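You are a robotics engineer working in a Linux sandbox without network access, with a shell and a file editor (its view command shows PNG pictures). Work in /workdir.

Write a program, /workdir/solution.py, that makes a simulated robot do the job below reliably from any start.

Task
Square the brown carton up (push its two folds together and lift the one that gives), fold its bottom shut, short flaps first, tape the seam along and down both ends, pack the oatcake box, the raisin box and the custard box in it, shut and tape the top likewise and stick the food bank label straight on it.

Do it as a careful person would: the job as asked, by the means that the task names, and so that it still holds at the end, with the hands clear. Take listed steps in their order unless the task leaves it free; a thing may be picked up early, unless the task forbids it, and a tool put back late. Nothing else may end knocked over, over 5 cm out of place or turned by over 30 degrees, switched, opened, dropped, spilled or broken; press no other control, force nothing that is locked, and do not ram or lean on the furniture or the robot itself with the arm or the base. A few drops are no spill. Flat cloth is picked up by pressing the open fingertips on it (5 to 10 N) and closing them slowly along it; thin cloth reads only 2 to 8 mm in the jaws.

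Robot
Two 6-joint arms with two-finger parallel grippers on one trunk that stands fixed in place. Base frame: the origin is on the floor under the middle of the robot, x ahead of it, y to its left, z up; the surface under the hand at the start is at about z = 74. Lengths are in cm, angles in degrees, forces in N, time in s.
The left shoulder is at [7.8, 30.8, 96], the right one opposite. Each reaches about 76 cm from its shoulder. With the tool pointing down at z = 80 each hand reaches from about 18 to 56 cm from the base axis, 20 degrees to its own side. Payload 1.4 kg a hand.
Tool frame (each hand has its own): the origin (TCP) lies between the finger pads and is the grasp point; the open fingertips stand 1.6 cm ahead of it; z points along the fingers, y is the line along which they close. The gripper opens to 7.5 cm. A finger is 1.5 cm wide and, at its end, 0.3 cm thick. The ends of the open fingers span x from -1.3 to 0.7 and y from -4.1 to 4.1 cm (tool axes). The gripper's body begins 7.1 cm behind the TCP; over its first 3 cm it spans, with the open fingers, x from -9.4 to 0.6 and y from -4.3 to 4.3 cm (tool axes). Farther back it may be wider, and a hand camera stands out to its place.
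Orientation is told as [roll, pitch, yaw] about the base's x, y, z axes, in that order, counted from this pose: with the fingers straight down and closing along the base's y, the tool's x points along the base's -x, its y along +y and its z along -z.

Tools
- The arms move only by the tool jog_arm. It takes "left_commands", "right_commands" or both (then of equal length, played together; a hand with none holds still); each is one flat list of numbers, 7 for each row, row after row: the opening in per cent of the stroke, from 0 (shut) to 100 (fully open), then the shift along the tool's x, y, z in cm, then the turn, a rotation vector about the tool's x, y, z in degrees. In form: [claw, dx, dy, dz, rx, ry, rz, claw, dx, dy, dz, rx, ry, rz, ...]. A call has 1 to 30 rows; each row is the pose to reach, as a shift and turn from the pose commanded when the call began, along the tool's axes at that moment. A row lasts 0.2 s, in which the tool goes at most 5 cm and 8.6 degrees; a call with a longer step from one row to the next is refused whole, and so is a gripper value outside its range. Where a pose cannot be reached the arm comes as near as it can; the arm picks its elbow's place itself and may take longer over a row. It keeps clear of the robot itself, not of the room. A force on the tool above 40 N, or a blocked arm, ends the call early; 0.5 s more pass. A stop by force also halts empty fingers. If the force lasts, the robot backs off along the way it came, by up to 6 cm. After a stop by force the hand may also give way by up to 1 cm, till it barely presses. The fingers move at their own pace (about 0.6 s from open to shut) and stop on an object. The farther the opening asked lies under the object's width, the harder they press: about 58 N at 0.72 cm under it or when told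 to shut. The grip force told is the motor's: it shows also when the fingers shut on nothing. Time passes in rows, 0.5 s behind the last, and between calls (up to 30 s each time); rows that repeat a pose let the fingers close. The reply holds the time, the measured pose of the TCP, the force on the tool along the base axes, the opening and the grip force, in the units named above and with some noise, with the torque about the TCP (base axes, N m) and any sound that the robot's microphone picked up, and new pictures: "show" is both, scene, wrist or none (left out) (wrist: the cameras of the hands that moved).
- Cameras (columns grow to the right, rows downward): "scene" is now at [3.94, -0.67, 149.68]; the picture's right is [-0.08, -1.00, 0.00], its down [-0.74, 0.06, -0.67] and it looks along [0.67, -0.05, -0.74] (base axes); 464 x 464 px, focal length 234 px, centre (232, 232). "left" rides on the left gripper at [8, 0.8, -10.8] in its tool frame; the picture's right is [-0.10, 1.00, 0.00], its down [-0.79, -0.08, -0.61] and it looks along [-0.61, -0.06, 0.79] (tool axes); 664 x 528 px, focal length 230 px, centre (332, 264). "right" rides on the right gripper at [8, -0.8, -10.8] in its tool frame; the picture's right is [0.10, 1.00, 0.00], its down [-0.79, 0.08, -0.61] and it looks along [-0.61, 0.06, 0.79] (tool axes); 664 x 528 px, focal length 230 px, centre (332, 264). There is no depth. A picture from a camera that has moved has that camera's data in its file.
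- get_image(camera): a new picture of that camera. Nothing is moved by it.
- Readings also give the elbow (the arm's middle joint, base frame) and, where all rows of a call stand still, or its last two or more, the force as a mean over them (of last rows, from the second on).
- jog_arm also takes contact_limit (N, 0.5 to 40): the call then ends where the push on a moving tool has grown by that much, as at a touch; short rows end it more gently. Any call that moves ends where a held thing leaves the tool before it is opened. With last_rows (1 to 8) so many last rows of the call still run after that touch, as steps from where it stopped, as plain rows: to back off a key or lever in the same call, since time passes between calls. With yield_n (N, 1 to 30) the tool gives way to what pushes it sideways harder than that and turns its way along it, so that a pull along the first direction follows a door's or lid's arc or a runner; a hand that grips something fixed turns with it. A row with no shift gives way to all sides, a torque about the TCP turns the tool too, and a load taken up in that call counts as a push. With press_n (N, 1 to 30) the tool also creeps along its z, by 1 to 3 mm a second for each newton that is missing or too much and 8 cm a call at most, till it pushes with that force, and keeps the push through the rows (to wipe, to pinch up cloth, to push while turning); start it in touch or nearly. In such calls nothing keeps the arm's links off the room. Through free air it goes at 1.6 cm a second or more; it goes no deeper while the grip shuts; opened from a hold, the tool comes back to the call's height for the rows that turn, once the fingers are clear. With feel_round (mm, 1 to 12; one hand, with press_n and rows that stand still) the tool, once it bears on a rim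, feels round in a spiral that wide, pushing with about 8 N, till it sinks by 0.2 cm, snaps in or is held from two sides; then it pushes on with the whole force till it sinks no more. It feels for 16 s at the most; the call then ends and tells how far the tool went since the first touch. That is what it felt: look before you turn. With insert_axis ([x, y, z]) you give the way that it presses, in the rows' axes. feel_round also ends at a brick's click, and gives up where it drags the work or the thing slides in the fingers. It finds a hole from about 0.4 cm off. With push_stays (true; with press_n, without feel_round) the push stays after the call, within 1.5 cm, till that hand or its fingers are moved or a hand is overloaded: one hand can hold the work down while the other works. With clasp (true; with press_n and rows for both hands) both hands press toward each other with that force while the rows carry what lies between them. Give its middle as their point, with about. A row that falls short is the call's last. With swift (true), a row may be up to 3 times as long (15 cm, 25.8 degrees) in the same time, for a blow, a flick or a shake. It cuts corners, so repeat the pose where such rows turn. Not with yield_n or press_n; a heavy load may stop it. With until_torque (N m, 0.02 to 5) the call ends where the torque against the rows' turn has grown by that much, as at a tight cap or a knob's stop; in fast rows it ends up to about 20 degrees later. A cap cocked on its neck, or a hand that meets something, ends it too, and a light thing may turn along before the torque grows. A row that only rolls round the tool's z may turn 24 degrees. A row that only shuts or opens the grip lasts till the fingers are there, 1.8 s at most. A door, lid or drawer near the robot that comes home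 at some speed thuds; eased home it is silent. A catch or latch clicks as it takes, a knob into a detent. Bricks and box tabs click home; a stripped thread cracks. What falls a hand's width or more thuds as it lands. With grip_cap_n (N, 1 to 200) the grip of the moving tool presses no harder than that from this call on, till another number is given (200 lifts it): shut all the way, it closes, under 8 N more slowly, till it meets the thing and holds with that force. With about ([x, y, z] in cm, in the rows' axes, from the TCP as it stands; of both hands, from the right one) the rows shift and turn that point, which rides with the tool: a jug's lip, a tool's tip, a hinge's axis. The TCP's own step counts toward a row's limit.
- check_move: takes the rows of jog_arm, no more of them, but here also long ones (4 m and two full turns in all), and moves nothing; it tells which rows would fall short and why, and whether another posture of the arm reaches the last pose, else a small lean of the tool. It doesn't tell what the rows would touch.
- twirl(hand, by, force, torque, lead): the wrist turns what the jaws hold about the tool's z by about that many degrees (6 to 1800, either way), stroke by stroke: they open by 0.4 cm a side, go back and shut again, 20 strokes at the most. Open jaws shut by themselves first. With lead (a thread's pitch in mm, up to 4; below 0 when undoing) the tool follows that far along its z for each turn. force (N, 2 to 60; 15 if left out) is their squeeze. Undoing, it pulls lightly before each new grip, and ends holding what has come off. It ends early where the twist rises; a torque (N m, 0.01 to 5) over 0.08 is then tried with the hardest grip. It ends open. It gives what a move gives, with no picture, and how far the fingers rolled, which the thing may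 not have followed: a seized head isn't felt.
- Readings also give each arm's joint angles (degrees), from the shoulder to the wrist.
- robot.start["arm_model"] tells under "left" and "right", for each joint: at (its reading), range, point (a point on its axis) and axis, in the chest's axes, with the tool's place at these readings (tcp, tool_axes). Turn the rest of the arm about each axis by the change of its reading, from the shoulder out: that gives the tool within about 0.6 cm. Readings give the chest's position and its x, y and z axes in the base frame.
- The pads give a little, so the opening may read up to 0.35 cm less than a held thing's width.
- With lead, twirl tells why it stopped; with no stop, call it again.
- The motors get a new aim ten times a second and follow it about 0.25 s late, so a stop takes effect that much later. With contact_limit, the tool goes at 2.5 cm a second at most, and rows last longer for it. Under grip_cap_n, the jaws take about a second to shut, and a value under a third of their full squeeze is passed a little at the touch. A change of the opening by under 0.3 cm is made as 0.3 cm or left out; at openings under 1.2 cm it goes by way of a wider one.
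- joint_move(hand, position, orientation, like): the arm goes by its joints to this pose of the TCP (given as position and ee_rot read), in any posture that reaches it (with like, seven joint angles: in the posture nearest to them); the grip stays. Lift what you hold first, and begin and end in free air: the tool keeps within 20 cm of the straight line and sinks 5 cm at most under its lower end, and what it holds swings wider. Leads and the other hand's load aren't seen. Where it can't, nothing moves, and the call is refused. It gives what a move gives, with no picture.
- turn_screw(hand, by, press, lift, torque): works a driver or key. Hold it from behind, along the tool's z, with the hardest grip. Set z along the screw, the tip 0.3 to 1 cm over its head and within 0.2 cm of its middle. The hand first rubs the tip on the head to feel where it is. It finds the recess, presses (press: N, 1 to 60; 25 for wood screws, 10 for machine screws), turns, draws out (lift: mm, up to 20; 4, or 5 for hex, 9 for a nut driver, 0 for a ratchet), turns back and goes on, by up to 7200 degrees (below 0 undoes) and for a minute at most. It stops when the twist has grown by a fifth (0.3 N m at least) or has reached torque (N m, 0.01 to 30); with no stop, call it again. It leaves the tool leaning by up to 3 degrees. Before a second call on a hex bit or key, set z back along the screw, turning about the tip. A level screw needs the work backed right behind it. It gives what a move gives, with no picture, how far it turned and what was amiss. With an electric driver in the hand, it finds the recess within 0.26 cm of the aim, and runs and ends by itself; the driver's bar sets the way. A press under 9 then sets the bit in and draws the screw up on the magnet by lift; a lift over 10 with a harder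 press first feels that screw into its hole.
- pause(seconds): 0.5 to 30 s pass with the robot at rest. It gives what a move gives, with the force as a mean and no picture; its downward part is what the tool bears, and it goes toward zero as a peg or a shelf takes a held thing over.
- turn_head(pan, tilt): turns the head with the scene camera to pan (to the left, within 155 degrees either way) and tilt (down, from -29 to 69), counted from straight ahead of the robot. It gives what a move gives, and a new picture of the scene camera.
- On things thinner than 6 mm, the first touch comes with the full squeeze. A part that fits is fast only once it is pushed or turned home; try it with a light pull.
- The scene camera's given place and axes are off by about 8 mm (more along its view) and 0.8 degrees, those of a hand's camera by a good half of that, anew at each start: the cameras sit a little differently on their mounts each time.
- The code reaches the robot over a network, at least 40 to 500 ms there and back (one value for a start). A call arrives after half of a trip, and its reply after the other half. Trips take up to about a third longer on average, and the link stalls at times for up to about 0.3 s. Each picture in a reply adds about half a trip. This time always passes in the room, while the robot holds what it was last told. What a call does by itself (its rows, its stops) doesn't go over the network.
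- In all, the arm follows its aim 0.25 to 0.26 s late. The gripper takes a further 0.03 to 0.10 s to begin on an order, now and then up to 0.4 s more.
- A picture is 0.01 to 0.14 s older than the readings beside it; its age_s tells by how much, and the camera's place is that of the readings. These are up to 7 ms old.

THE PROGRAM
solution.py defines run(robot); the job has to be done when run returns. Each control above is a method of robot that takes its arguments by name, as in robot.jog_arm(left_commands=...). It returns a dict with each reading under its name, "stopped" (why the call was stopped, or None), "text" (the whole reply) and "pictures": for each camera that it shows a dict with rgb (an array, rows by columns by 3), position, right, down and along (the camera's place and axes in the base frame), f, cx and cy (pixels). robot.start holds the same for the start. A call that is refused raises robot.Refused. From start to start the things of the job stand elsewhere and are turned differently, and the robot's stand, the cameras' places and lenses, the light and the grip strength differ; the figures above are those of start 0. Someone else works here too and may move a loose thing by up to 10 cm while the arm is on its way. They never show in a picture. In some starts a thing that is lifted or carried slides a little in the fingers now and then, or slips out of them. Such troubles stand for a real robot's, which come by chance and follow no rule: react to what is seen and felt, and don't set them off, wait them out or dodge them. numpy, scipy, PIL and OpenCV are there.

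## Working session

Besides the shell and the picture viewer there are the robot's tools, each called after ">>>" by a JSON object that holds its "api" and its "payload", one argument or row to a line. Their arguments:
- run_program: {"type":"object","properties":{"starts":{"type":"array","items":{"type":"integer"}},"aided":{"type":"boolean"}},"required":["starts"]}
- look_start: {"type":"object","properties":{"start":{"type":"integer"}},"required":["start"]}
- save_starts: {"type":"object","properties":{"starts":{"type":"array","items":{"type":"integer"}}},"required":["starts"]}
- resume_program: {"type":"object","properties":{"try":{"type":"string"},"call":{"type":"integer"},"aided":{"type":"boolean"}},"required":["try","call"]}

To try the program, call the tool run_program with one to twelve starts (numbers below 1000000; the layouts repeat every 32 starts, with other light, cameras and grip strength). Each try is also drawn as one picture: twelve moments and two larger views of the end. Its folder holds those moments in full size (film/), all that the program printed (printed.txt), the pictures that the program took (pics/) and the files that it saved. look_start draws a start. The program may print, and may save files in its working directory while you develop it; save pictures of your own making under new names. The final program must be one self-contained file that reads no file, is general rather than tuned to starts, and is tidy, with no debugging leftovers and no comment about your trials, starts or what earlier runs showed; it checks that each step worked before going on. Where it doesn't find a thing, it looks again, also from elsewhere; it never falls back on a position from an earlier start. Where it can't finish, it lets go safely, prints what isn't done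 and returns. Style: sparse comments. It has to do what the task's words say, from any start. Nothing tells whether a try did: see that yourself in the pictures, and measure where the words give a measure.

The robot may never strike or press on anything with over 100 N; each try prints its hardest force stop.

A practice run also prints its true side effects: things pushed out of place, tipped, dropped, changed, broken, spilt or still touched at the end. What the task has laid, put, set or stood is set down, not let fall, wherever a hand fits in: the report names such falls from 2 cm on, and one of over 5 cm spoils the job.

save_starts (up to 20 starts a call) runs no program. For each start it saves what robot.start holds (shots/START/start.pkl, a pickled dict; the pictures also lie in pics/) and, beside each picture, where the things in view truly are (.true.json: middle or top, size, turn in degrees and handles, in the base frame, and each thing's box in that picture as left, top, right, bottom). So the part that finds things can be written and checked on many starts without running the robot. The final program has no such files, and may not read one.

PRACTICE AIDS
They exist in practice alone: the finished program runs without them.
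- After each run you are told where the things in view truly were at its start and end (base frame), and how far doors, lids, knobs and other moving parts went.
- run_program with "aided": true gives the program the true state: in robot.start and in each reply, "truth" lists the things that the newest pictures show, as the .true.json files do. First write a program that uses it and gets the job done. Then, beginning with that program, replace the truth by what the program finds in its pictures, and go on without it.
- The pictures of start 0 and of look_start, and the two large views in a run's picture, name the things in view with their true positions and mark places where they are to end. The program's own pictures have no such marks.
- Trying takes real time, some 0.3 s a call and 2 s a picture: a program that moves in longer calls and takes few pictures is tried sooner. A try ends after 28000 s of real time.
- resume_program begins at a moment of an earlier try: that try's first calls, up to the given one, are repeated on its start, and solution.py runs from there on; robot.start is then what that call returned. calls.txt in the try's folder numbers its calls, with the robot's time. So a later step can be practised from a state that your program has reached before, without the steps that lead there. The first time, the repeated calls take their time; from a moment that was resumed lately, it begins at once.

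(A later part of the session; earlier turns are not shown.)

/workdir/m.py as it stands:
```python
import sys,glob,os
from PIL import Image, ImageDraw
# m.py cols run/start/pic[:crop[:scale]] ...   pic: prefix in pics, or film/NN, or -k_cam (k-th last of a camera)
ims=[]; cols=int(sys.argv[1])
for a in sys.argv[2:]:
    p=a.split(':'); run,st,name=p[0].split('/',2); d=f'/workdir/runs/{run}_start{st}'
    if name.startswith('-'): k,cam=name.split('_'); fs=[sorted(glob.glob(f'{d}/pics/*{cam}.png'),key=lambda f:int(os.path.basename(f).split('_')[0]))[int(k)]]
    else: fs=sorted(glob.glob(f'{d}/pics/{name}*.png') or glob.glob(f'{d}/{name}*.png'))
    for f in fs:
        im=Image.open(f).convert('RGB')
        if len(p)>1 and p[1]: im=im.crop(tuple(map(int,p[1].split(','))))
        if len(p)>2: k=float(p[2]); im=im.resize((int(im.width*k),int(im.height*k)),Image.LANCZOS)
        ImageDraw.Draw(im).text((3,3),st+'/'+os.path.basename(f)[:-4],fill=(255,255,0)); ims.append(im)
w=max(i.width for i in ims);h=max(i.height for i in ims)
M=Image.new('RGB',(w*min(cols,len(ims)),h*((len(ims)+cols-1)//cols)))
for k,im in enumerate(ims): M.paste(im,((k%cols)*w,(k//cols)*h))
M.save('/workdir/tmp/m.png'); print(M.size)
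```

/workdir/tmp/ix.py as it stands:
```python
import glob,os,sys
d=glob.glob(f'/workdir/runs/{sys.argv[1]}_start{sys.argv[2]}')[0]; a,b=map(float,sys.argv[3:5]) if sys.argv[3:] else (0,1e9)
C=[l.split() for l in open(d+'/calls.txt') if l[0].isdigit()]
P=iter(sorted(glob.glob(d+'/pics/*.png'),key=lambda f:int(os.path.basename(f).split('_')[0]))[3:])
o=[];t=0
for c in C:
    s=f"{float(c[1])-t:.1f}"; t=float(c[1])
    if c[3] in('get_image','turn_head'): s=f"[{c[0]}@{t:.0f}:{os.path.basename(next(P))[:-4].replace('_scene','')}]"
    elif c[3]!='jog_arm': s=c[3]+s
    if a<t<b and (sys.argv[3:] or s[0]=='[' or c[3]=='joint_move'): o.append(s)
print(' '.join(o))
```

```bash
cd /workdir && sed -n 1,212p src/job.py
```

```text
# ---------------------------------------------------------------- looking and recovering

class Worker(Body):
    def __init__(self, robot):
        super().__init__(robot)
        self.packed, self.missed, self.put_down = [], [], None
        self.form, self.hinge, self.limp, self.fallen, self.jammed = FLAT_FORM, None, True, False, False
        self.label = self.gun_home = self.feeder_home = self.holder = None
        pictures = robot.start['pictures']
        self.white = {hand: table_shade(View(pictures[hand]))[1] for hand in HANDS}
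        self.mount = {hand: find_hand_mount(pictures[hand], self.white[hand], self.arm[hand]) for hand in HANDS}

    def slack(self, hand, aims, *without):
        """The least room, in cm, that these aims leave to the joints' limits and to things not meant to be touched."""
        least = np.inf
        for aim in aims:
            q, margin = aim.joints(hand)
            if margin < 0:
                return margin - 10
            s = balls(hand, q, (aim.grip or 0) * 0.075)
            asked = balls(hand, q + give(hand, q, aim.p, aim.f)) if aim.f.any() else s
            least = min(least, margin / 3, off_plate(s), off_plate(asked), *(b.gap(s) for b in self.blocks(*without)[1:]))
        return least

    def go(self, left=None, right=None, **options):
        if not self.move(left, right, **options):
            raise Trouble('an arm was stopped')

    def one(self, hand, aims, **options):
        self.go(**{hand: aims}, **options)

    def both(self, aims, **options):
        self.go(*map(aims, HANDS), **options)

    def leave(self, hand):
        way, self.arm[hand].way_out = self.arm[hand].way_out, []
        self.one(hand, way, step=1.5)

    def wait(self, seconds):
        self.take(self.robot.pause(seconds=seconds))

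    def look(self):
        view = View(self.robot.get_image(camera='scene')['pictures']['scene'], self.mount['scene'])
        arms = np.vstack([self.shape(h, ik(h, arm.p, arm.R)[0]) for h, arm in self.arm.items()])
        self.sight = Sight(view, table_shade(view)[0], arms)
        return self.sight

    def peer(self, hand):
        """A look through a hand's camera, with the dark fingers left out."""
        sight = Sight(View(self.robot.get_image(camera=hand)['pictures'][hand], self.mount[hand]), self.white[hand])
        arm = self.arm[hand]
        wedge = sight.area([arm.point(A(0.7, s * (arm.width / 2 + y), z)) for s in (1, -1) for y, z in ((1, 2.4), (6, -6), (6, -13))])
        sight.seen = 1 - cv2.dilate(cv2.medianBlur(fingers(sight.shade), 15), KERNEL) * wedge
        return sight

    def seek(self, name, finder):
        """Finds a thing in the newest picture, or else from other places."""
        found = finder(self.sight)
        for pan, tilt in ((25, 62), (-25, 62)):
            if found is None:
                self.take(self.robot.turn_head(pan=pan, tilt=tilt))
                found = finder(self.look())
                self.take(self.robot.turn_head(**HEAD))
        for hand in HANDS:
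            if found is None:
                self.travel(**{hand: LOOKOUT[hand]})
                found = finder(self.peer(hand))
                self.rest()
        if found is None:
            raise Trouble(f'the {name} is not to be seen as it should be')
        return found

    def survey(self):
        self.rest()
        self.look()
        for name in BOXES:
            if name not in self.packed:
                self.things[name] = self.seek(name, lambda sight: sight.box(name, self.top))
        self.find_gun()
        self.find_label(self.label is None)
        note(self, 'survey')

    def find_gun(self):
        def finder(sight):
            gun = None if self.fallen else sight.gun(self.top)
            return gun or self.gun_home and sight.tumbled_gun(Block((self.edge + 23, -35, TABLE), 0, (46, 80, 5)), self.things['carton'])

        self.things['gun'] = self.seek('tape gun', finder)
        self.fallen = isinstance(self.things['gun'], Tumbled)

    def find_label(self, needed):
        def finder(sight):
            return sight.label(Block((self.edge + 36, self.side - 50, TABLE), 0, (36, 100, 5)))

        self.label = self.seek('label', finder) if needed else finder(self.sight) or self.label
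        self.things['feeder'] = Block(self.label.at(1.4), self.label.yaw, (14.2, 12, 7.6))

    def likeliest(self, sight, forms, guesses=()):
        fits = [(sight.card(self.top, self.things.get('gun'), form, guess), form) for form, guess in zip_longest(forms, guesses)]
        return max((f for f in fits if f[0] and f[0].fit > (0.8 if f[1] is LYING_FORM else 0.88)), key=lambda f: f[0].fit, default=None)

    def find_carton(self, *forms):
        """Surveys the table and finds the carton in the form it last had, or in the likeliest of those given."""
        self.survey()
        self.things['carton'], self.form = self.seek('carton', lambda sight: self.likeliest(sight, forms or [self.form]))
        note(self, 'carton')
        return self.things['carton']

    def expect(self, place, form=None):
        self.form = form or self.form
        self.things['carton'] = Block(place.foot, place.yaw, self.form.size)

    def unmoved(self, name, old, new, within):
        note(self, 'unmoved', name, new and (new.foot - old.foot)[:2], new and round(wrap(new.yaw - old.yaw, 180), 1), getattr(new, 'fit', ''))
        if new is None or norm(new.foot - old.foot) > within or abs(wrap(new.yaw - old.yaw, 180)) > 5 * within:
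            raise Trouble(f'the {name} has moved')
        return new

    def confirm_carton(self):
        carton = self.things['carton']
        self.unmoved('carton', carton, self.look().card(self.top, self.things.get('gun'), self.form, carton), 1.6)

    def check_loads(self):
        """Jaws that have lost their load shut within a moment."""
        for hand, arm in self.arm.items():
            if arm.load:
                self.wait(1.5)
                if arm.width < 1:
                    arm.held = arm.load = self.put_down = None
                    self.fallen |= hand == 'right'

    def back_off(self):
        """Sets down what a hand still holds and takes both hands clear."""
        self.check_loads()
        for hand, arm in self.arm.items():
            way, arm.way_out, arm.loose = arm.way_out, [], arm.loose and self.holder is not None
            if not way and norm(arm.p - REST[hand].p) > 4:
                grip = arm.grip if arm.held is not None or arm.grip < 5 and arm.width < 0.15 else min(100, arm.width / 0.075 + 30)
                here = Aim(arm.p, arm.R, TCP, grip=grip)
                backward = -arm.R[:, 2] * (arm.held is None)
                options = [here.but(by) for by in (backward * 5 + Z * 3, backward * 2 + Z * 5, Z * 5, Z * 2)]
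                way = [here, next((aim for aim in options if self.slack(hand, [aim], *self.things) > 0), here)]
            if way:
                self.move(**{hand: way}, step=1.2)
                self.align(arm)
        for _ in range(3):
            self.check_loads()
            try:
                return self.put_down and self.put_down()
            except Trouble as trouble:
                print(f'setting down: {trouble}')

    def attempt(self, step, *args, tries=8):
        for left in reversed(range(tries)):
            try:
                return step(*args)
            except (Trouble, self.robot.Refused, ValueError, IndexError, cv2.error) as trouble:
                note(self, 'error', __import__('traceback').format_exc() if not isinstance(trouble, Trouble) else '')
                print(f'{step.__name__}: {trouble}')
                self.back_off()
                if not left:
                    raise Trouble(trouble) from None


# ---------------------------------------------------------------- the job

class Job(Worker):
    def begin(self):
        self.rest()
        self.mount['scene'] = find_mount(self.take(self.robot.turn_head(**HEAD))['pictures']['scene'])
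        self.edge, self.side = self.look().table()
        self.top = Block((self.edge + 26, self.side - 63, TABLE), 0, (52, 126, 5))
        self.find_carton()

    def make_room(self):
        """Eases the label feeder back a little where it leaves the carton too little room."""
        for _ in range(3):
            self.find_carton()
            label, self.feeder_home = self.label, self.feeder_home or self.label
            by = min(56 - self.things['feeder'].corners()[:, 0].min(), 4 - norm(label.foot - self.feeder_home.foot))
            if by < 0.7:
                return
            way = (-3, 4), (-2.5, -5.7), (1, -5.7), (3.2, -5.7)
            ways = [(hand, [label_aim(label, hand, *at, 0, tilt) for at in way]) for hand in HANDS for tilt in (56, 52)]
            hand, way = max(ways, key=lambda way: min(self.slack(*way, 'feeder'), 2))
            arm, along = self.arm[hand], label.W @ X
            self.travel(**{hand: way[0]})
            self.one(hand, way[1:3], step=2)
            self.steady(hand)
            arm.way_out = way[2::-1]
            self.one(hand, way[3], step=0.6)
            start, push, lead, moved = arm.point(), 7, 0, []
            while push < 27 and np.ptp(moved or [0]) < by - 0.2:
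                self.one(hand, way[3].but(along * lead, p=start, f=along * push - Z * 2), step=0.5)
                moved.append((arm.point() - start) @ along)
                push, lead = (push, lead + 0.3) if moved[-1] > lead + 0.1 else (push + 2, lead)
                note(self, 'feeder', 'food bank label', moved[-1], push)
            self.leave(hand)

    @property
    def spot(self):
        """Where the carton is worked on."""
        limit = self.things['feeder'].corners()[:, 0].min() - 15
        return Block((max(min(39, limit), self.edge + 9), -1, TABLE), 0, self.form.size)

    # ------------------------------------------------------------ boxes

    @property
    def verge(self):
        """How far to the left the boxes have to lie to be out of the way."""
```

```bash
cd /workdir && sed -n 738,1100p src/job.py; python3 tmp/ix.py 180 3102 385 520
```

```text
            note(self, 'short')
        raise Trouble('a long flap still stands')

    def hold(self, carton):
        """Presses both long flaps shut under the left hand's open jaws."""
        above = carton.size[2] - self.hinge
        self.travel(hold_aim(carton, self.hinge, above + 3))
        self.confirm_carton()
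        self.steady('left')
        self.go([hold_aim(carton, self.hinge, min(z, above), f) for z, f in ((4, 0), (2, 3), (0.4, 8), (0.4, 15))], step=1)
        note(self, 'held')
        if abs(self.left.point()[2] - self.left.aim.p[2]) > 1.3:
            raise Trouble('the flaps do not lie flat')
        self.things['carton'] = Block(carton.foot, carton.yaw, (*carton.size[:2], self.hinge + 0.3))

    # ------------------------------------------------------------ tape

    def confirm_gun(self, gun):
        return self.unmoved('tape gun', gun, self.peer('right').gun(Block(gun.at(6), 0, (36, 36, 6))), 3.8)

    def swivel_gun(self, to):
        """Slides and turns the gun on the table toward a place, as far as the wrist allows."""
        def within_reach(t, turn):
            return all(swivel_aim(blend(gun, to, k, 360), turn).joints('right')[1] > 2 for k in np.linspace(0, t, 9))

        gun = self.things['gun']
        share, turn = next((way for way in product((1, 0.75, 0.5, 0.25), (0, 180)) if within_reach(*way)), (0, 0))
        if not share:
            raise Trouble('the tape gun is out of reach')
        way = [blend(gun, to, t, 360) for t in np.linspace(0, share, 5)]
        self.travel(right=swivel_aim(gun, turn, 8, 100))
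        self.confirm_gun(gun)
        self.go(right=swivel_aim(gun, turn), step=2)
        self.go(right=swivel_aim(gun, turn, 0, 0), hold=3, grip_cap_n=200)
        if not 1.5 < self.right.width < 3.6:
            raise Trouble('missed the tape gun')
        self.go(right=[swivel_aim(place, turn, 0.5) for place in way] + [swivel_aim(way[-1], turn)], step=1, turn=3)
        self.go(right=swivel_aim(way[-1], turn, 0, 100), hold=2)
        self.go(right=swivel_aim(way[-1], turn, 8))
        self.things['gun'] = way[-1]
        self.survey()

    def gun_slack(self, gun):
        return self.slack('right', [gun_aim(gun, up) for up in (0, 8)], 'gun')

    def gun_station(self, gun):
        """The nearest place for the gun where the hand can take it the way it tapes with."""
        places = [Gun(gun.foot + (x, y, 0), yaw) for x, y, yaw in product(range(-10, 7, 2), range(-10, 11, 2), range(20, 61, 5))]
        others = self.blocks('gun')[1:] + [Block(self.spot.foot, 0, (40, 54, 10))]
        for place in sorted(places, key=lambda g: norm(g.at(9.5) - gun.at(9.5)) + abs(g.yaw - gun.yaw) / 6):
            if place.at(-9)[0] > self.edge and self.gun_slack(place) > 3.5 and min(b.gap(place.rim()) for b in others) > 2:
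                return place
        raise Trouble('no place to take the tape gun from')

    def grip_gun(self, gun, width):
        self.go(right=self.right.aim.but(grip=0), hold=4, grip_cap_n=200)
        note(self, 'gun', self.right.width)
        if abs(self.right.width - width) > 1.1:
            raise Trouble('missed the tape gun')
        aim, rim = self.right.aim, gun.rim()
        del self.things['gun']
        self.right.held = np.column_stack([(rim[:, :3] - aim.p) @ aim.R, rim[:, 3]])
        self.right.load = 4.5, (gun.at(10.3, 0, 2.1) - aim.p) @ aim.R

    def lay_gun(self, place, aim, *away):
        self.travel(right=aim.but(Z * 8), step=3, turn=6)
        note(self, 'gundown', 'red tape gun', self.right.p, self.right.width)
        self.go(right=[aim.but(Z * 3), aim.but(Z * 0.5)], step=1.2)
        self.right.held = self.right.load = self.put_down = None
        self.move(right=aim.but(Z * 0.2), step=1)
        self.move(right=aim.but(Z * 0.2, grip=away[0].grip), hold=3)
        self.things['gun'] = place
        self.go(right=away, step=1.5)

    def fetch_gun(self, gun):
        """Brings a fallen gun a step on: from its wrong side onto its edge, from there onto its right side, and then back."""
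        def carried(aim, place):
            turn = place.axes @ gun.axes.T
            down = Aim(place.hub + turn @ (aim.p - gun.hub), turn @ aim.R, TCP, grip=0)
            return [down] + [down.but(Z * up - down.R[:, 2] * 4.5, grip=100) for up in (0, 8)]

        def rating(aim, place):
            room = min(place.rim()[:, 0].min() - self.edge - 5, *(b.gap(place.rim()) - 3 for b in self.blocks('gun')[1:]))
            room = min(room, self.slack('right', carried(aim, place), 'gun'), 0.5 if place.lie[0] == 180 else 3)
            return room + reach[aim] - norm(place.hub - self.gun_home.at(6)) / 20

        roll = gun.lie[0]
        goals = {0: [(40, (0, 0))], 90: [(65, (24, gun.lie[1]))], 180: [(-115, (267, 51)), (55, (180, 0))]}[roll]
        reach = {aim: min(self.slack('right', [aim], 'gun'), 1) for aim in (fallen_aim(gun, turn) for turn in (0, 180))}
        places = [Tumbled((x, y, TABLE), yaw + by, lie) for (yaw, lie), x, y, by in product(goals, range(38, 60, 3), range(-52, -33, 4), (0, -15, 15))]
        aim, place = max(product(reach, places), key=lambda way: rating(*way))
        note(self, 'fetch', gun.lie, gun.foot, gun.yaw, gun.fit, 'red tape gun', place.foot, place.yaw, rating(aim, place))
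        above = eased('right', aim.but(Z * 7))
        self.travel(right=above)
        self.go(right=eased('right', aim.but(Z * 4.5)))
        self.steady('right')
        self.go(right=aim, step=1)
        self.grip_gun(gun, 5.4 if roll == 90 else 2.5)
        self.put_down = lambda: self.lay_gun(place, *carried(aim, place))
        self.go(right=above.but(grip=0), step=2)
        self.put_down()
        self.fallen = roll > 0
        self.survey()

    def ready_gun(self):
        self.survey()
        self.gun_home = self.gun_home or self.things['gun']
        for _ in range(8):
            gun = self.things['gun']
            if self.fallen:
                self.fetch_gun(gun)
            elif self.gun_slack(gun) < 1:
                self.swivel_gun(self.gun_station(gun))
            else:
                return
        raise Trouble('the tape gun does not come to lie within reach')

    def stow_gun(self):
        """Leaves the gun as it was found."""
        for _ in range(3):
            self.survey()
            gun, home = self.things['gun'], self.gun_home
            if norm(gun.at(9.5) - home.at(9.5)) < 3 and abs(wrap(gun.yaw - home.yaw)) < 15:
                return
            self.swivel_gun(home)
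        raise Trouble('the tape gun is not back in its place')

    def take_gun(self):
        gun = self.things['gun']
        self.travel(right=gun_aim(gun, 8))
        self.go(right=gun_aim(gun, 3.5))
        seen = self.confirm_gun(gun)
        self.go(right=gun_aim(seen, 3))
        self.steady('right')
        self.go(right=gun_aim(seen), step=1.2)
        place = seen if self.gun_slack(gun) > 2 else self.gun_station(gun)
        self.grip_gun(seen, 2.5)
        self.put_down = lambda: self.lay_gun(place, gun_aim(place, 0, 0), gun_aim(place, 8))
        self.go(right=gun_aim(seen, 8, 0), step=2)
        note(self, 'gunup', 'red tape gun', self.right.p)

    def run_tape(self, carton):
        """Lays tape up the right end wall and along the seam to just past its middle."""
        def aim(y, *more):
            aside = np.interp(y, (1 - LONG, 2.5 - LONG, 3), A(0.1, 0.3, 0.46) * askew - (0.4, 0.45, 0.6))  # pressed on, the gun straightens
            return roller_aim(carton, self.hinge, roller, y, *more).but(carton.W @ X * aside)

        def roll(y, z, fy=0, fz=0, **options):
            self.go(hold_aim(carton, self.hinge, 0.4, 15, 0.6 * fy), aim(y, z, fy, fz), step=0.7, **options)
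            at = carton.W.T @ (self.right.point(roller) - carton.at(z=self.hinge))
            note(self, 'roll', round(y, 1), round(z, 1), fy, fz, at)
            return at[1:]

        roller, askew, low, off = GUN_GRIP.T @ (ROLLER - HANDLE), 0, max(-6.5, 5 - self.hinge), -LONG - 5
        beside = aim(off - 4, 6 - self.hinge).but(X * max(self.edge + 15 - carton.foot[0], 0))
        self.travel(right=beside.but(R=rotv(Y * 15) @ beside.R), step=3, turn=6)
        self.go(right=aim(off, 4.2), step=2.5)
        self.steady('right')
        seen = self.peer('left').roller(carton, self.hinge, off)
        note(self, 'roller', seen is not None and seen - self.right.point(roller))
        if seen is None:
            raise Trouble('the tape gun sits askew in the hand')
        roller, askew = self.right.R.T @ (seen - self.right.p), (seen - self.right.point(roller)) @ carton.W @ X
        self.go(right=aim(off + 0.7, low), step=2)
        self.steady('right')
        self.right.way_out = [aim(off, 0), aim(off - 1, 5)]
        for y in np.arange(off + 3, off + 9, 0.8):
            wall = roll(y, low, hold=1)[0]
            if y - wall > 1.3:
                break
        else:
            raise Trouble('the roller did not meet the wall')
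        for press in (7, 9, 11):
            pressed = min(roll(wall, low, press)[0], wall + press / 6.5)
            roll(pressed, low, press)
            roll(pressed, -1, press)
            if re.search(r'heard:.*\brip', self.last['text']):
                break
            for at in ((wall - 1.5, -1), (wall - 1.5, low), (wall, low)):
                roll(*at)
        else:
            raise Trouble('the tape does not catch on the wall')
        for z in np.arange(-0.2, 4.5, 0.6):
            y, top = roll(wall, z, 2.5)
            if y > wall + 1.8:
                break
        else:
            raise Trouble('the roller did not get over the edge')
        top = min(top, 1.6)
        roll(wall + 2.8, top + 0.5)
        self.steady('right', within=0.3)
        roll(wall + 2.8, top - 0.3, 0, -2)
        for y in (2.6, 2.4):
            top = roll(wall + y, top - 0.3, 0, -press - 0.8)[1] + 0.2
        if top < -0.7:
            raise Trouble('the roller slipped off the edge')
        self.right.way_out = []
        roll(wall + 14.4, top, 0.9, -press - 0.8)
        self.go(right=[aim(wall + 14.4, top), aim(wall + 13, top + 4), aim(wall + 4, top + 6)], step=1.2)

    def tape_end(self, second):
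        self.ready_gun()
        carton = self.position(taped_end=second)
        self.hold(carton)
        self.take_gun()
        self.run_tape(carton)
        self.put_down()
        self.go([hold_aim(carton, self.hinge, 0.4), hold_aim(carton, self.hinge, 5)], step=1.2)
        self.travel(REST['left'], inspect_aim(carton, self.hinge))
        down, before = self.peer('right').tape_down(carton, self.hinge), self.form
        carton = self.find_carton(standing(self.hinge), before)
        along = min(self.sight.taped(carton, self.hinge + 0.3, side) for side in (-1, 1)[:1 + second])
        note(self, 'taped', along, down)
        if along < 0.9 or down < 3:
            self.expect(carton, before)
            raise Trouble('the tape does not cover the seam and the end')
        self.expect(carton, standing(self.hinge))

    # ------------------------------------------------------------ packing

    def put_in(self, name):
        options = pack_grasps(name)
        for _ in range(4):
            carton = self.position()
            if self.grasps(name, options):
                break
            if not self.park(name):
                self.draw(name)
        else:
            raise Trouble(f'no hold on the {name}')
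        aims = pack_way(carton, BOXES[name], len(self.packed))
        self.lift_box(name, self.grasps(name, options)[0])
        self.travel(aims[0], step=3)
        self.steady('left')
        self.confirm_carton()
        for i, aim in enumerate(aims[1:]):
            self.left.way_out = aims[i::-1]
            self.go(aim, step=1.2)
            note(self, 'pack', name)
            short = self.left.p[2] - aim.p[2]
            if short > 3:
                raise Trouble(f'the {name} does not go in')
        if len(self.packed) == 1 and short > 1.2:  # a finger stands on the first box: edge that one aside
            self.go([aims[-1].but(carton.W @ A(x, 0, short + z)) for x, z in ((0, 0), (-1.8, 0), (-1.8, 0.8), (0, 0.8))] + aims[-1:], step=0.8)
            note(self, 'pack', name, 'aside')
        self.release(1)
        self.leave('left')
        note(self, 'pack', name)

    def inside(self, name):
        carton = self.things['carton']
        self.travel(pack_way(carton, BOXES[name], len(self.packed))[0])
        return bool(self.peer('left').patches(name, Block(carton.foot, carton.yaw, (15, 22, 8)), 8, 2))

    def pack(self, name):
        if name in self.things or not self.inside(name):  # a box that slipped may have landed inside
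            self.put_in(name)
            if not self.inside(name):
                raise Trouble(f'the {name} is not in the carton')
        self.packed.append(name)

    # ------------------------------------------------------------ label

    def take_label(self):
        """Pinches the end that overhangs the feeder and peels the label off; returns the hand and its tilt."""
        def rating(hand, tilt):
            way = [label_aim(label, hand, *at, 50, tilt) for at in ((-3, 2), (1.4, -0.7), (2.3, 0.7), (-2, 12))]
            return min(self.slack(hand, way, 'feeder'), 2.5) - tilt / 50

        self.find_label(True)
        label = self.label
        hand, tilt = max(product(HANDS, (48, 55, 62, 68)), key=lambda way: rating(*way) - (way[1] < 55))
        self.travel(**{hand: label_aim(label, hand, -3, 2, 50, tilt)})
        label = self.unmoved('label', label, self.peer(hand).label_again(label, self.arm[hand].R), 2.5)
        label = Block(label.foot + self.arm[hand].R[:, 2] * 0.8 * (self.missed.count('label') % 3), label.yaw, LABEL)  # deeper after a miss
        self.one(hand, label_aim(label, hand, -1.2, 0.9, 50, tilt))
        self.steady(hand)
        self.one(hand, label_aim(label, hand, 1.4, -0.7, 50, tilt), step=1)
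        self.arm[hand].loose = True
        self.one(hand, label_aim(label, hand, 1.8, -0.1, 12, tilt), hold=2)
        self.one(hand, label_aim(label, hand, 2.3, 0.7, 0, tilt), hold=5, grip_cap_n=15)
        note(self, 'pinch', hand, tilt, 'food bank label')
        self.one(hand, [label_aim(label, hand, 1.7, 4, 0, tilt), label_aim(label, hand, -2, 12, 0, tilt)], step=1.5)
        self.arm[hand].held = np.array([[0, 0, 4, 4], [0, 1.5 * SIDE[hand], 8.5, 4]])
        return hand, tilt

    def stick_label(self):
        limit = self.things['feeder'].corners()[:, 0].min() - 21
        carton = self.position(Block((max(min(39, limit), self.edge + 9, 33), -1, TABLE), 0, LABEL))
        hand, tilt = self.holder = self.holder or self.take_label()
        other, s = HANDS[hand == 'left'], SIDE[hand]
        hover = Block(carton.at(-2.5, 5 * s, UPRIGHT + 0.2), carton.yaw, LABEL)
        self.travel(**{hand: stick_aim(hover, hand, tilt, -3, 11)})
        self.steady(hand)
        self.confirm_carton()
        end = Block(hover.at(0, -5.5 * s, 3), hover.yaw, LABEL)
        seen = self.sight.label_end(end, s)
        note(self, 'over', 'food bank label', carton.yaw, seen and seen.foot - end.foot, seen and seen.yaw)
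        self.arm[hand].held = self.holder = None
        if seen is None:
            self.arm[hand].loose = False
            self.missed.append('label')
            raise Trouble('the label is not in the hand')
        place = Block(carton.at(3.35, 0, UPRIGHT + 0.2), carton.yaw - np.clip(0.6 * wrap(seen.yaw - carton.yaw, 90), -4, 4), LABEL)
        self.one(hand, stick_aim(place, hand, tilt, -3, 10.5))
        self.steady(hand)
        self.one(hand, [stick_aim(place, hand, tilt, -9.7 * (1 - cos(a)), 0.7 + 9.7 * sin(a)) for a in (48, 36, 24, 12, 0)], step=0.8)
        note(self, 'laid', 'food bank label')
        self.travel(**{other: rub_aim(place, other, 0, 4, 5)})
        self.one(other, [rub_aim(place, other, 0, *more) for more in ((3.8, 0), (3.8, 0, 6), (3.8, 1), (0.3, 1.5), (0.3, 0), (0.3, 0, 9))], step=1)
        self.one(hand, stick_aim(place, hand, tilt, 0.3, 1.2, 20), hold=3)
        self.one(hand, [stick_aim(place, hand, tilt, 4.5, 1.2, 20), stick_aim(place, hand, tilt, 12, 6, 20)], step=0.8)
        self.arm[hand].loose = False
        self.one(other, [rub_aim(place, other, 0, 0.3, up) for up in (0, 1.5, 6)], step=1.5)

    def smooth_label(self):
        """Presses the label down all over, and checks that it lies straight."""
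        carton = self.position()
        label = self.sight.stuck_label(carton, Block(carton.at(z=UPRIGHT + 0.2), carton.yaw, LABEL))
        note(self, 'done', 'food bank label', carton.yaw, label and label.foot - carton.foot, label and label.yaw)
        if label is None or abs(wrap(label.yaw - carton.yaw, 180)) > 8:
            raise Trouble('the label does not lie straight on the top')
        self.travel(rub_aim(label, 'left', 0, -3.8, 4))
        self.confirm_carton()
        for y, x in product((-3.8, 0, 3.8), (-2.2, 2.2)):
            self.go([rub_aim(label, 'left', x, y, *more) for more in ((1.5,), (0,), (0, 6), (0,), (1.5,))], step=1.5)
        self.go(self.left.aim.but(Z * 4))

    def plan(self):
        def shut(end):
            return [(f'fold the {end} short flaps', self.fold_short), (f'fold the {end} long flaps', self.fold_long),
                    (f'tape one end of the {end}', self.tape_end, False), (f'tape the other end of the {end}', self.tape_end, True)]

        return [('find the things', self.begin), ('clear the table', self.clear_table), ('make room', self.make_room),
                ('square the carton up', self.square_up), ('stand it on end', self.stand_up, UPTURNED, TUBE_FORM), *shut('bottom'),
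                ('tip it over', self.topple), ('stand it upright', self.stand_up, UPRIGHT, LYING_FORM),
                *((f'pack the {name}', self.pack, name) for name in BOXES), *shut('top'),
                ('stick the label on', self.stick_label), ('press the label down', self.smooth_label), ('put the tape gun back', self.stow_gun)]
5.2 [200@388:229] [201@389:230] 3.4 [203@393:232_right] 1.9 2.0 3.6 2.3 1.2 3.5 [210@408:239] [211@408:240] 5.4 [213@414:242] 3.1 3.7 1.2 [217@422:246_right] 1.3 1.0 1.0 1.0 1.3 2.3 1.7 6.7 2.6 1.0 1.0 0.9 [230@445:260_left] 2.2 1.0 1.1 1.0 1.8 1.4 1.4 1.4 1.4 1.4 1.2 2.4 1.2 1.0 1.0 0.9 1.8 0.9 1.0 1.0 1.1 1.6 0.9 4.4 4.0 6.5 pause2.2 2.4 2.5 5.0 joint_move1.0 [262@503:294] [263@505:295] [264@507:296] [265@508:297] [266@510:298] [267@512:299] [268@514:300]
```

```bash
cd /workdir && ls runs/180_start3102/pics | tail -22; tail -22 runs/180_start3102/calls.txt; python3 m.py 2 180/3102/294_scene 180/3102/300_scene
```

```text
240_scene.json
240_scene.png
242_scene.json
242_scene.png
246_right.json
246_right.png
260_left.json
260_left.png
294_scene.json
294_scene.png
295_scene.json
295_scene.png
296_scene.json
296_scene.png
297_scene.json
297_scene.png
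298_scene.json
298_scene.png
299_scene.json
299_scene.png
300_scene.json
300_scene.png
247 468.2 s jog_arm
248 469.1 s jog_arm
249 470.1 s jog_arm
250 471.1 s jog_arm
251 472.2 s jog_arm
252 473.8 s jog_arm
253 474.7 s jog_arm
254 479.1 s jog_arm
255 483.1 s jog_arm
256 489.6 s jog_arm
257 491.8 s pause
258 494.2 s jog_arm
259 496.7 s jog_arm
260 501.7 s jog_arm
261 502.7 s joint_move
262 503.0 s get_image
263 504.8 s get_image
264 506.7 s get_image
265 508.5 s get_image
266 510.4 s get_image
267 512.2 s get_image
268 513.9 s get_image
(928, 464)
```

View /workdir/runs/180_start3102/film.png

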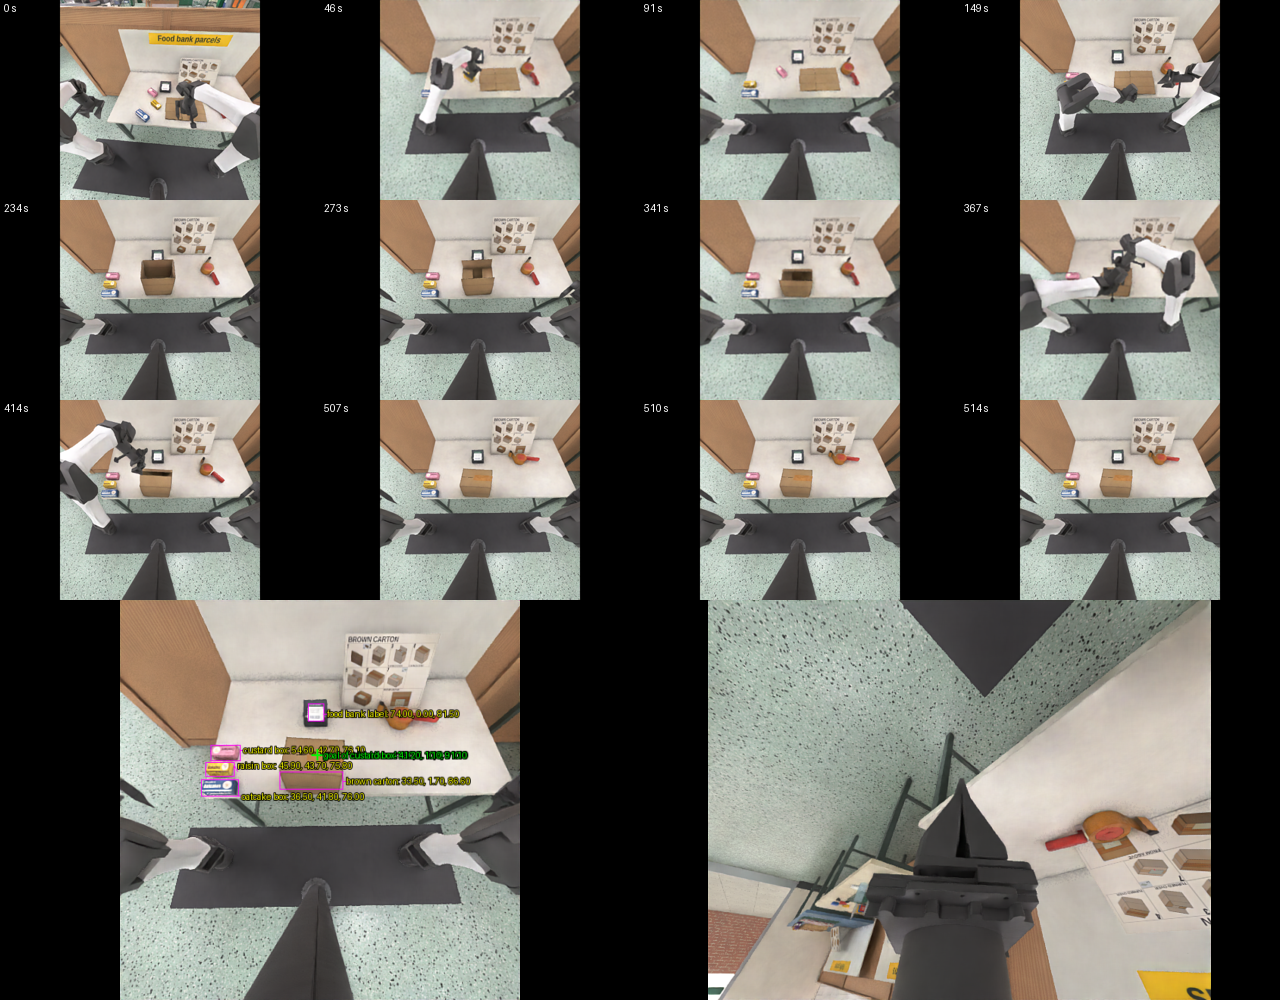

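```bash
cd /workdir && cat src/bot.py
```

```text
# ---------------------------------------------------------------- motion

HANDS = ('left', 'right')
TCP, TIP = A(0, 0, 0), A(-0.1, 0, 1.6)
TABLE, CLEAR = 74.0, 3.0


class Trouble(Exception):
    pass


class Aim:
    """Where the tool point `at` is to be, the tool's axes, the force it exerts and the grip."""

    def __init__(self, p, R, at=TIP, f=(0, 0, 0), grip=None):
        self.p, self.R, self.at, self.f, self.grip = A(*p), R, A(*at), A(*f), grip

    def point(self, at):
        return self.p + self.R @ (at - self.at)

    def but(self, by=(0, 0, 0), **changes):
        aim = Aim(**{**vars(self), **changes})
        aim.p = aim.p + A(*by)
        return aim

    def joints(self, hand):
        return ik(hand, self.point(TCP), self.R)


REST = {hand: Aim((17, 47 * s, 101), lean(55 * s, 8), TCP) for hand, s in SIDE.items()}


class Arm:
    def __init__(self, hand, reading):
        self.hand, self.load, self.held, self.loose, self.way_out = hand, None, None, False, []
        self.grip = 100 if reading[hand + '_grip_width'] > 7 else 0
        self.read(reading)
        self.settle()

    def read(self, reading):
        hand = self.hand
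        self.p, self.R = A(*reading[hand + '_position']), rpy(*reading[hand + '_ee_rot'])
        self.force, self.width = A(*reading[hand + '_force']), reading[hand + '_grip_width']

    def settle(self, pressing=False):
        if not pressing:
            self.sent = self.p, self.R
        self.aim = Aim(self.p, self.R, TCP, grip=self.grip)
        self.q, self.play, self.trim = self.aim.joints(self.hand)[0], np.zeros(6), np.zeros(6)

    def point(self, at=None):
        return self.p + self.R @ (self.aim.at if at is None else at)

    def command(self, aim):
        """The pose to ask for, so that the soft joints come to rest at the aim."""
        q = aim.joints(self.hand)[0]
        self.play = np.clip(self.play + (q - self.q) / 0.12, -1, 1)
        self.trim = self.trim * np.exp(-norm(q - self.q) / 40)
        self.q, self.aim, self.grip = q, aim, aim.grip
        ask = q + self.play * FRICTION + self.trim + give(self.hand, q, aim.p, aim.f)
        if self.load:
            ask += give(self.hand, q, aim.point(self.load[1]), self.load[0] * Z)
        return fk(self.hand, np.clip(ask, LIMITS[:, 0] + 0.7, LIMITS[:, 1] - 0.7))


def between(hand, a, b, t, swing):
    f = a.f + (b.f - a.f) * t
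    if swing:
        qa, qb = a.joints(hand)[0], b.joints(hand)[0]
        p, R = fk(hand, qa + (qb - qa) * t)
        return Aim(p + R @ b.at, R, b.at, f, b.grip)
    start = a.point(b.at)
    return Aim(start + (b.p - start) * t, a.R @ rotv(logr(a.R.T @ b.R) * t), b.at, f, b.grip)


def span(a, b, step, turn):
    return max(norm(b[0] - a[0]) / step, norm(logr(a[1].T @ b[1])) / turn)


class Body:
    def __init__(self, robot):
        self.robot, self.last = robot, robot.start
        self.arm = {hand: Arm(hand, robot.start) for hand in HANDS}
        self.left, self.right = self.arm['left'], self.arm['right']
        self.table, self.things = Block((65, -10, TABLE - 10), 0, (90, 150, 10)), {}

    def blocks(self, *without):
        return [self.table] + [b for name, b in self.things.items() if name not in without]

    def take(self, reply):
        self.last = reply
        for arm in self.arm.values():
            arm.read(reply)
        return reply

    def move(self, left=None, right=None, step=4.0, turn=7.5, hold=0, swing=False, **options):
        """Runs the hands through their aims together; False if the robot stopped short."""
        ways = {h: list(w) if isinstance(w, (list, tuple)) else [w]
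                for h, w in zip(HANDS, (left, right)) if w is not None}
        rows = {h: [] for h in ways}
        for k in range(max(map(len, ways.values()))):
            legs, count = {}, 1
            for h, way in ways.items():
                a, b = self.arm[h].aim, way[min(k, len(way) - 1)]
                b = b.but(grip=a.grip) if b.grip is None else b
                poses = [between(h, a, b, t, swing) for t in np.linspace(0, 1, 5 if swing else 2)]
                poses = [(m.point(TCP), m.R) for m in poses]
                length = sum(span(p, q, step, turn) for p, q in zip(poses, poses[1:]))
                legs[h], count = (a, b), max(count, int(np.ceil(max(length, norm(b.f - a.f) / 2.5))))
            for i in range(1, count + 1):
                for h, (a, b) in legs.items():
                    rows[h].append((*self.arm[h].command(between(h, a, b, i / count, swing)), b.grip))
        return self.play({h: r + r[-1:] * hold for h, r in rows.items()}, **options)

    def play(self, rows, **options):
        queue, at = [], {h: self.arm[h].sent for h in rows}
        for row in zip(*rows.values()):
            row = dict(zip(rows, row))
            count = int(max(span(at[h], row[h], 4.9, 8.4) for h in row)) + 1
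            for t in np.arange(1, count + 1) / count:
                queue.append({h: (at[h][0] + (p - at[h][0]) * t, at[h][1] @ rotv(logr(at[h][1].T @ R) * t), grip)
                              for h, (p, R, grip) in row.items()})
            at = row
        for i in range(0, len(queue), 30):
            part, commands = queue[i:i + 30], {}
            for h in rows:
                p, R = self.arm[h].sent
                commands[h + '_commands'] = [float(v) for row in part for v in
                                             (row[h][2], *(R.T @ (row[h][0] - p)), *logr(R.T @ row[h][1]))]
                self.arm[h].sent = part[-1][h][:2]
            try:
                reply = self.take(self.robot.jog_arm(**commands, **options))
            except self.robot.Refused:
                reply = {'stopped': 'refused', 'text': ''}
            lost = re.search(r'row (\d+) \((\w+) hand\): the held thing left', reply['text'])
            if lost and self.arm[lost[2]].loose:
                return self.play_on(queue[i + int(lost[1]) - 1:], **options)
            short = re.findall(r'short by ([\d.]+) cm and ([\d.]+) degrees', reply['text'])
            if reply['stopped'] or any(float(cm) > 1 or float(degrees) > 5 for cm, degrees in short):
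                for h in HANDS if reply['stopped'] else rows:
                    self.arm[h].settle(pressing=not reply['stopped'] and self.arm[h].aim.f.any())
                return False
        return True

    def play_on(self, queue, **options):
        """The jaws can't tell whether they hold paper or loose card, so such a stop means nothing."""
        rows = {h: [row.get(h, (*arm.sent, arm.grip)) for row in queue] for h, arm in self.arm.items()}
        for arm in self.arm.values():
            arm.sent = arm.p, arm.R
        return self.play(rows, **options)

    def steady(self, *hands, within=0.15, tries=3):
        """Trims the joints of hands in free air until the readings meet the aims."""
        for _ in range(tries):
            rows = {}
            for h in hands:
                arm = self.arm[h]
                if norm(arm.point(arm.aim.at) - arm.aim.p) > within:
                    error = arm.q - ik(h, arm.p, arm.R)[0]
                    off = np.abs(error) > 0.1
                    arm.trim = arm.trim + np.where(off & (arm.play * error > 0), np.clip(error, -3, 3), 0)
                    arm.play = np.where(off, np.sign(error), arm.play)
                    rows[h] = [(*arm.command(arm.aim), arm.grip)]
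            if not rows or not self.play(rows):
                break

    def shape(self, hand, q):
        arm = self.arm[hand]
        s = balls(hand, q, arm.grip * 0.075)
        if arm.held is None:
            return s
        p, R = fk(hand, q)
        return np.vstack([s, np.column_stack([p + arm.held[:, :3] @ R.T, arm.held[:, 3]])])

    def leeway(self, q, hands):
        s = {h: self.shape(h, q[h]) for h in HANDS}
        moving = np.vstack([s[h] for h in hands])
        return min(apart(*s.values()) - 1, off_plate(moving) + 1, *(b.gap(moving) for b in self.blocks()))

    def routes(self, start, goal):
        def raised(q, by, hands):
            return {h: q[h] + A(0, -by, 0, 0, 0, 0) * (h in hands) for h in HANDS}

        both = [h for h in HANDS if goal[h] is not start[h]]
        rest = {h: REST[h].joints(h)[0] if h in both else start[h] for h in HANDS}
        stops = [[]] + [[{**start, h: goal[h]}] for h in both if len(both) == 2] + [[rest], [rest, {**goal, 'left': rest['left']}]]
        for middle in stops:
            for up, down in ((0, 0), (0, 10), (10, 0), (10, 10), (10, 22), (22, 10), (22, 22), (35, 35)):
                way = [start, *middle, goal]
                path = [start]
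                for a, b in zip(way, way[1:]):
                    hands = [h for h in HANDS if a[h] is not b[h]]
                    path += [raised(a, up, hands)] * (up > 0) + [raised(b, down, hands)] * (down > 0) + [b]
                yield path

    def travel(self, left=None, right=None, **options):
        """Swings the hands to their aims on a way that keeps clear of everything known."""
        aims = {h: aim for h, aim in zip(HANDS, (left, right)) if aim is not None}
        if any(aim.joints(h)[1] < -6 for h, aim in aims.items()):
            raise Trouble('a place is out of reach')
        for h, aim in aims.items():
            self.arm[h].grip = max(self.arm[h].grip, aim.grip or 0)
        start = {h: self.arm[h].q for h in HANDS}
        goal = {**start, **{h: aim.joints(h)[0] for h, aim in aims.items()}}
        ends = [(q, min(self.leeway(q, aims), CLEAR) - 0.4) for q in (start, goal)]
        best = -np.inf, None
        for path in self.routes(start, goal):
            worst = 0
            for a, b in zip(path, path[1:]):
                count = int(max(np.abs(a[h] - b[h]).max() for h in aims) / 4) + 2
                for t in np.arange(1, count + 1) / count:
                    q = {h: a[h] + (b[h] - a[h]) * t for h in HANDS}
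                    need = min(CLEAR, *(gap + 0.04 * max(norm(q[h] - end[h]) for h in aims) for end, gap in ends))
                    worst = min(worst, self.leeway(q, aims) - need)
                    if worst < best[0]:
                        break
            if worst > best[0]:
                best = worst, path
            if worst == 0:
                break
        if best[0] < -2:
            raise Trouble('no free way for the arms')
        ways = {h: [Aim(*fk(h, q[h]), TCP, grip=aim.grip) for q in best[1][1:-1]] + [aim] for h, aim in aims.items()}
        if not self.move(**ways, swing=True, **options):
            raise Trouble('an arm was stopped on its way')

    def rest(self, *hands):
        away = [h for h in hands or HANDS if norm(self.arm[h].q - REST[h].joints(h)[0]) > 1]
        if away:
            self.travel(**{h: REST[h] for h in away})
        for h in away:
            self.align(self.arm[h])

    def align(self, arm):
        """Gives the robot a whole pose again if the rows, which are relative, have drifted off it."""
        if span((arm.aim.point(TCP), arm.aim.R), (arm.p, arm.R), 0.7, 2) > 1:
            note(self, 'align', arm.hand, arm.sent[0] - arm.p, logr(arm.sent[1].T @ arm.R))
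            try:
                self.take(self.robot.joint_move(hand=arm.hand, position=arm.sent[0].tolist(), orientation=to_rpy(arm.sent[1]).tolist(),
                                                like=np.insert(arm.q, 2, 0).tolist()))
            except self.robot.Refused:
                arm.settle()
            note(self, 'align', arm.hand, arm.sent[0] - arm.p, logr(arm.sent[1].T @ arm.R))
```

```bash
cd /workdir && python3 m.py 2 180/3102/294_scene:200,60,440,240:3 180/3102/242_scene:200,60,440,240:3; cat runs/180_start3102/pics/294_scene.json; grep -n "def fallen_aim" -A14 src/poses.py; grep -n "class Tumbled" -A40 src/*.py | head -80; grep -n "def tumbled_gun" -A50 src/eyes.py
```

```text
(1440, 540)
{"position": [1.38, -0.01, 147.04], "right": [-0.0017, -1.0, 0.0], "down": [-0.9318, 0.0016, -0.3629], "along": [0.3629, -0.0006, -0.9318], "f": 208.6, "cx": 232.0, "cy": 232.0, "age_s": 0.041}161:def fallen_aim(gun, turn):
162-    """The jaws from above, over the roll of a gun on its edge or the handle of one on its side."""
163-    return eased('right', Aim(gun.hub + Z * 3.8 if gun.lie[0] == 90 else gun.at(2.2, 0, 2.3), gun.W @ lean(turn, 0), TCP, grip=100))
164-
165-
166-def gun_aim(gun, up=0, grip=100):
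167-    return Aim(gun.at(*HANDLE) + Z * (2.9 + up), gun.W @ GUN_GRIP, TCP, grip=grip)
168-
169-
170-def roller_aim(carton, hinge, roller, y, z, fy=0, fz=0):
171-    R = np.column_stack([-Z, -Y, -X]) @ GUN_GRIP
172-    return Aim(carton.at(0, y, hinge + z), carton.W @ R, roller, carton.W @ A(0, fy, fz), 0)
173-
174-
175-def inspect_aim(carton, hinge):
src/poses.py:32:class Tumbled(Gun):
src/poses.py-33-    """The tape gun in any way that it can come to rest, told by its roll; a lie is its roll and pitch."""
src/poses.py-34-    LIES = (0, 0), (180, 0), (90, 7), (90, -129), (90, 158)
src/poses.py-35-
src/poses.py-36-    def __init__(self, foot, yaw, lie):
src/poses.py-37-        super().__init__(foot, yaw)
src/poses.py-38-        self.lie, self.axes = lie, self.W @ rotv(X * lie[0]) @ rotv(Z * lie[1])
src/poses.py-39-        self.hub = self.foot + Z * (5.6 * abs(sin(lie[0])) + 2.9 * abs(cos(lie[0])))
src/poses.py-40-
src/poses.py-41-    def at(self, x=0, y=0, z=0):
src/poses.py-42-        return self.hub + self.axes @ (A(x, y, z - 2.9) - HUB)
src/poses.py-43-
src/poses.py-44-    def faces(self, eye):
src/poses.py-45-        return (eye - self.hub) @ self.axes[:, 2] > 0
src/poses.py-46-
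src/poses.py-47-
src/poses.py-48-def eased(hand, aim):
src/poses.py-49-    """The aim with the tool leant outward just as far as the arm needs."""
src/poses.py-50-    axis = unit(np.cross(aim.p - A(6, 30 * SIDE[hand], 0), Z))
src/poses.py-51-    leant = (aim.but(R=rotv(axis * tilt) @ aim.R) for tilt in range(0, 46, 3))
src/poses.py-52-    return next((a for a in leant if a.joints(hand)[1] > 3), aim)
src/poses.py-53-
src/poses.py-54-
src/poses.py-55-def box_aim(box, grasp, up=0, grip=None):
src/poses.py-56-    """grasp: how far the jaws sit from the middle, and their pitch, side lean and turn on the box."""
src/poses.py-57-    shift, pitch, side, turn = grasp
src/poses.py-58-    W = box.W @ rotv(Z * turn)
src/poses.py-59-    R = W @ rpy(side, pitch, 0)
src/poses.py-60-    tcp = W @ A(shift, -side / 60, box.size[2] - 0.4 - abs(side) / 40)
src/poses.py-61-    return Aim(box.at(z=up), R, -R.T @ tcp, grip=grip)
src/poses.py-62-
src/poses.py-63-
src/poses.py-64-def pack_grasps(name):
src/poses.py-65-    return [(*HOLDS[name], 0, turn) for turn in (0, 180)]
src/poses.py-66-
src/poses.py-67-
src/poses.py-68-def pack_way(carton, size, count):
src/poses.py-69-    """The jaws' way down between the standing flaps, for the first, second or third box."""
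src/poses.py-70-    z = size[2] + 0.3
src/poses.py-71-    if count == 2:
src/poses.py-72-        way = (-1.8, 20), (-1.8, 15), (-2.2, 11), (-3, 6.5), (-3, 3.7)
322:    def tumbled_gun(self, region, carton):
323-        """The gun after a fall, by its whole outline and by where it shows red."""
324-        def fitted(lie):
325-            def model(x, y, yaw):
326-                return gun_parts(Tumbled((x, y, TABLE), yaw, lie), self.view.p)
327-
328-            x, y, _ = self.view.onto(pixels.mean(0), Tumbled(Z * TABLE, 0, lie).hub[2])
329-            starts = list(product(x + A(-2.5, 0, 2.5), y + A(-2.5, 0, 2.5), range(0, 360, 12)))
330-            (x, y, yaw), fit = match(self.view, mask, model, starts, (1, 1, 5), seen, 1)
331-            gun = Tumbled((x, y, TABLE), wrap(yaw), lie)
332-            parts = handle(gun), drum(gun, 3.7, [5.6 if gun.faces(self.view.p) else 0.6]), model(x, y, yaw)[-1]
333-            due = paint(seen.shape, [self.view.pixels(part) for part in parts], holes=1)
334-            gun.fit = fit + (due & red).sum() / max((due | red).sum(), 1) / 2
335-            return gun
336-
337-        seen = self.seen * (1 - cv2.dilate(self.area(carton.corners()), KERNEL))
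338-        self.mask['gun'] = np.maximum(self.mask['red'], self.mask['card'])
339-        for pixels in self.patches('gun', region, 30, 9, seen)[:2]:
340-            near = cv2.dilate(paint(seen.shape, [pixels]), KERNEL) * seen
341-            mask, red = self.mask['gun'] * near, (self.mask['red'] > 0.5) & near
342-            gun = max(map(fitted, Tumbled.LIES), key=lambda gun: gun.fit)
343-            if gun.fit > 0.8:
344-                return gun
345-        return None
346-
347-    def label(self, region):
348-        """The label on its feeder."""
349-        seen = self.seen * (self.mask['card'] < 0.5)
350-        for pixels in self.patches('dark', region, 50, 0.8)[:3]:
351-            x, y, _ = self.view.onto(pixels.mean(0), TABLE + 4)
352-            starts = [(x - 2, y, a) for a in range(-60, 61, 15)]
353-            mask = self.mask['dark'] * cv2.dilate(paint(seen.shape, [pixels]), KERNEL)
354-            (x, y, yaw), fit = match(self.view, mask, feeder_parts, starts, (1, 1, 8), seen, 1)
355-            white = self.area(feeder_parts(x, y, yaw)[1])
356-            if fit > 0.6 and cv2.mean(seen, white)[0] > 0.7 and cv2.mean(mask, white * seen)[0] < 0.4:
357-                return Block((x, y, TABLE), yaw, LABEL)
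358-        return None
359-
360-    def label_again(self, label, R):
361-        """The label's place as seen from close by, set right across the fingers of a hand with the axes R."""
362-        def model(*by):
363-            return [part + R[:, :2] @ by for part in feeder_parts(*label.foot[:2], label.yaw)]
364-
365-        by, fit = match(self.view, self.mask['dark'], model, [(0, 0)], (1, 1), self.seen * (self.mask['card'] < 0.5), 1)
366-        return Block(label.foot + R[:, :2] @ by * 0.8, label.yaw, LABEL) if fit > 0.5 else None
367-
368-    def card(self, region, gun, form, guess=None):
369-        """The carton in a given form, with how well that fits; what the gun's roll covers is left out."""
370-        seen = self.seen * (1 - self.area(drum(gun, 6.2, (0, 5.8)))) if gun else self.seen
371-        patches = self.patches('card', region, 60, 0.3, seen)
372-        if not patches:
```

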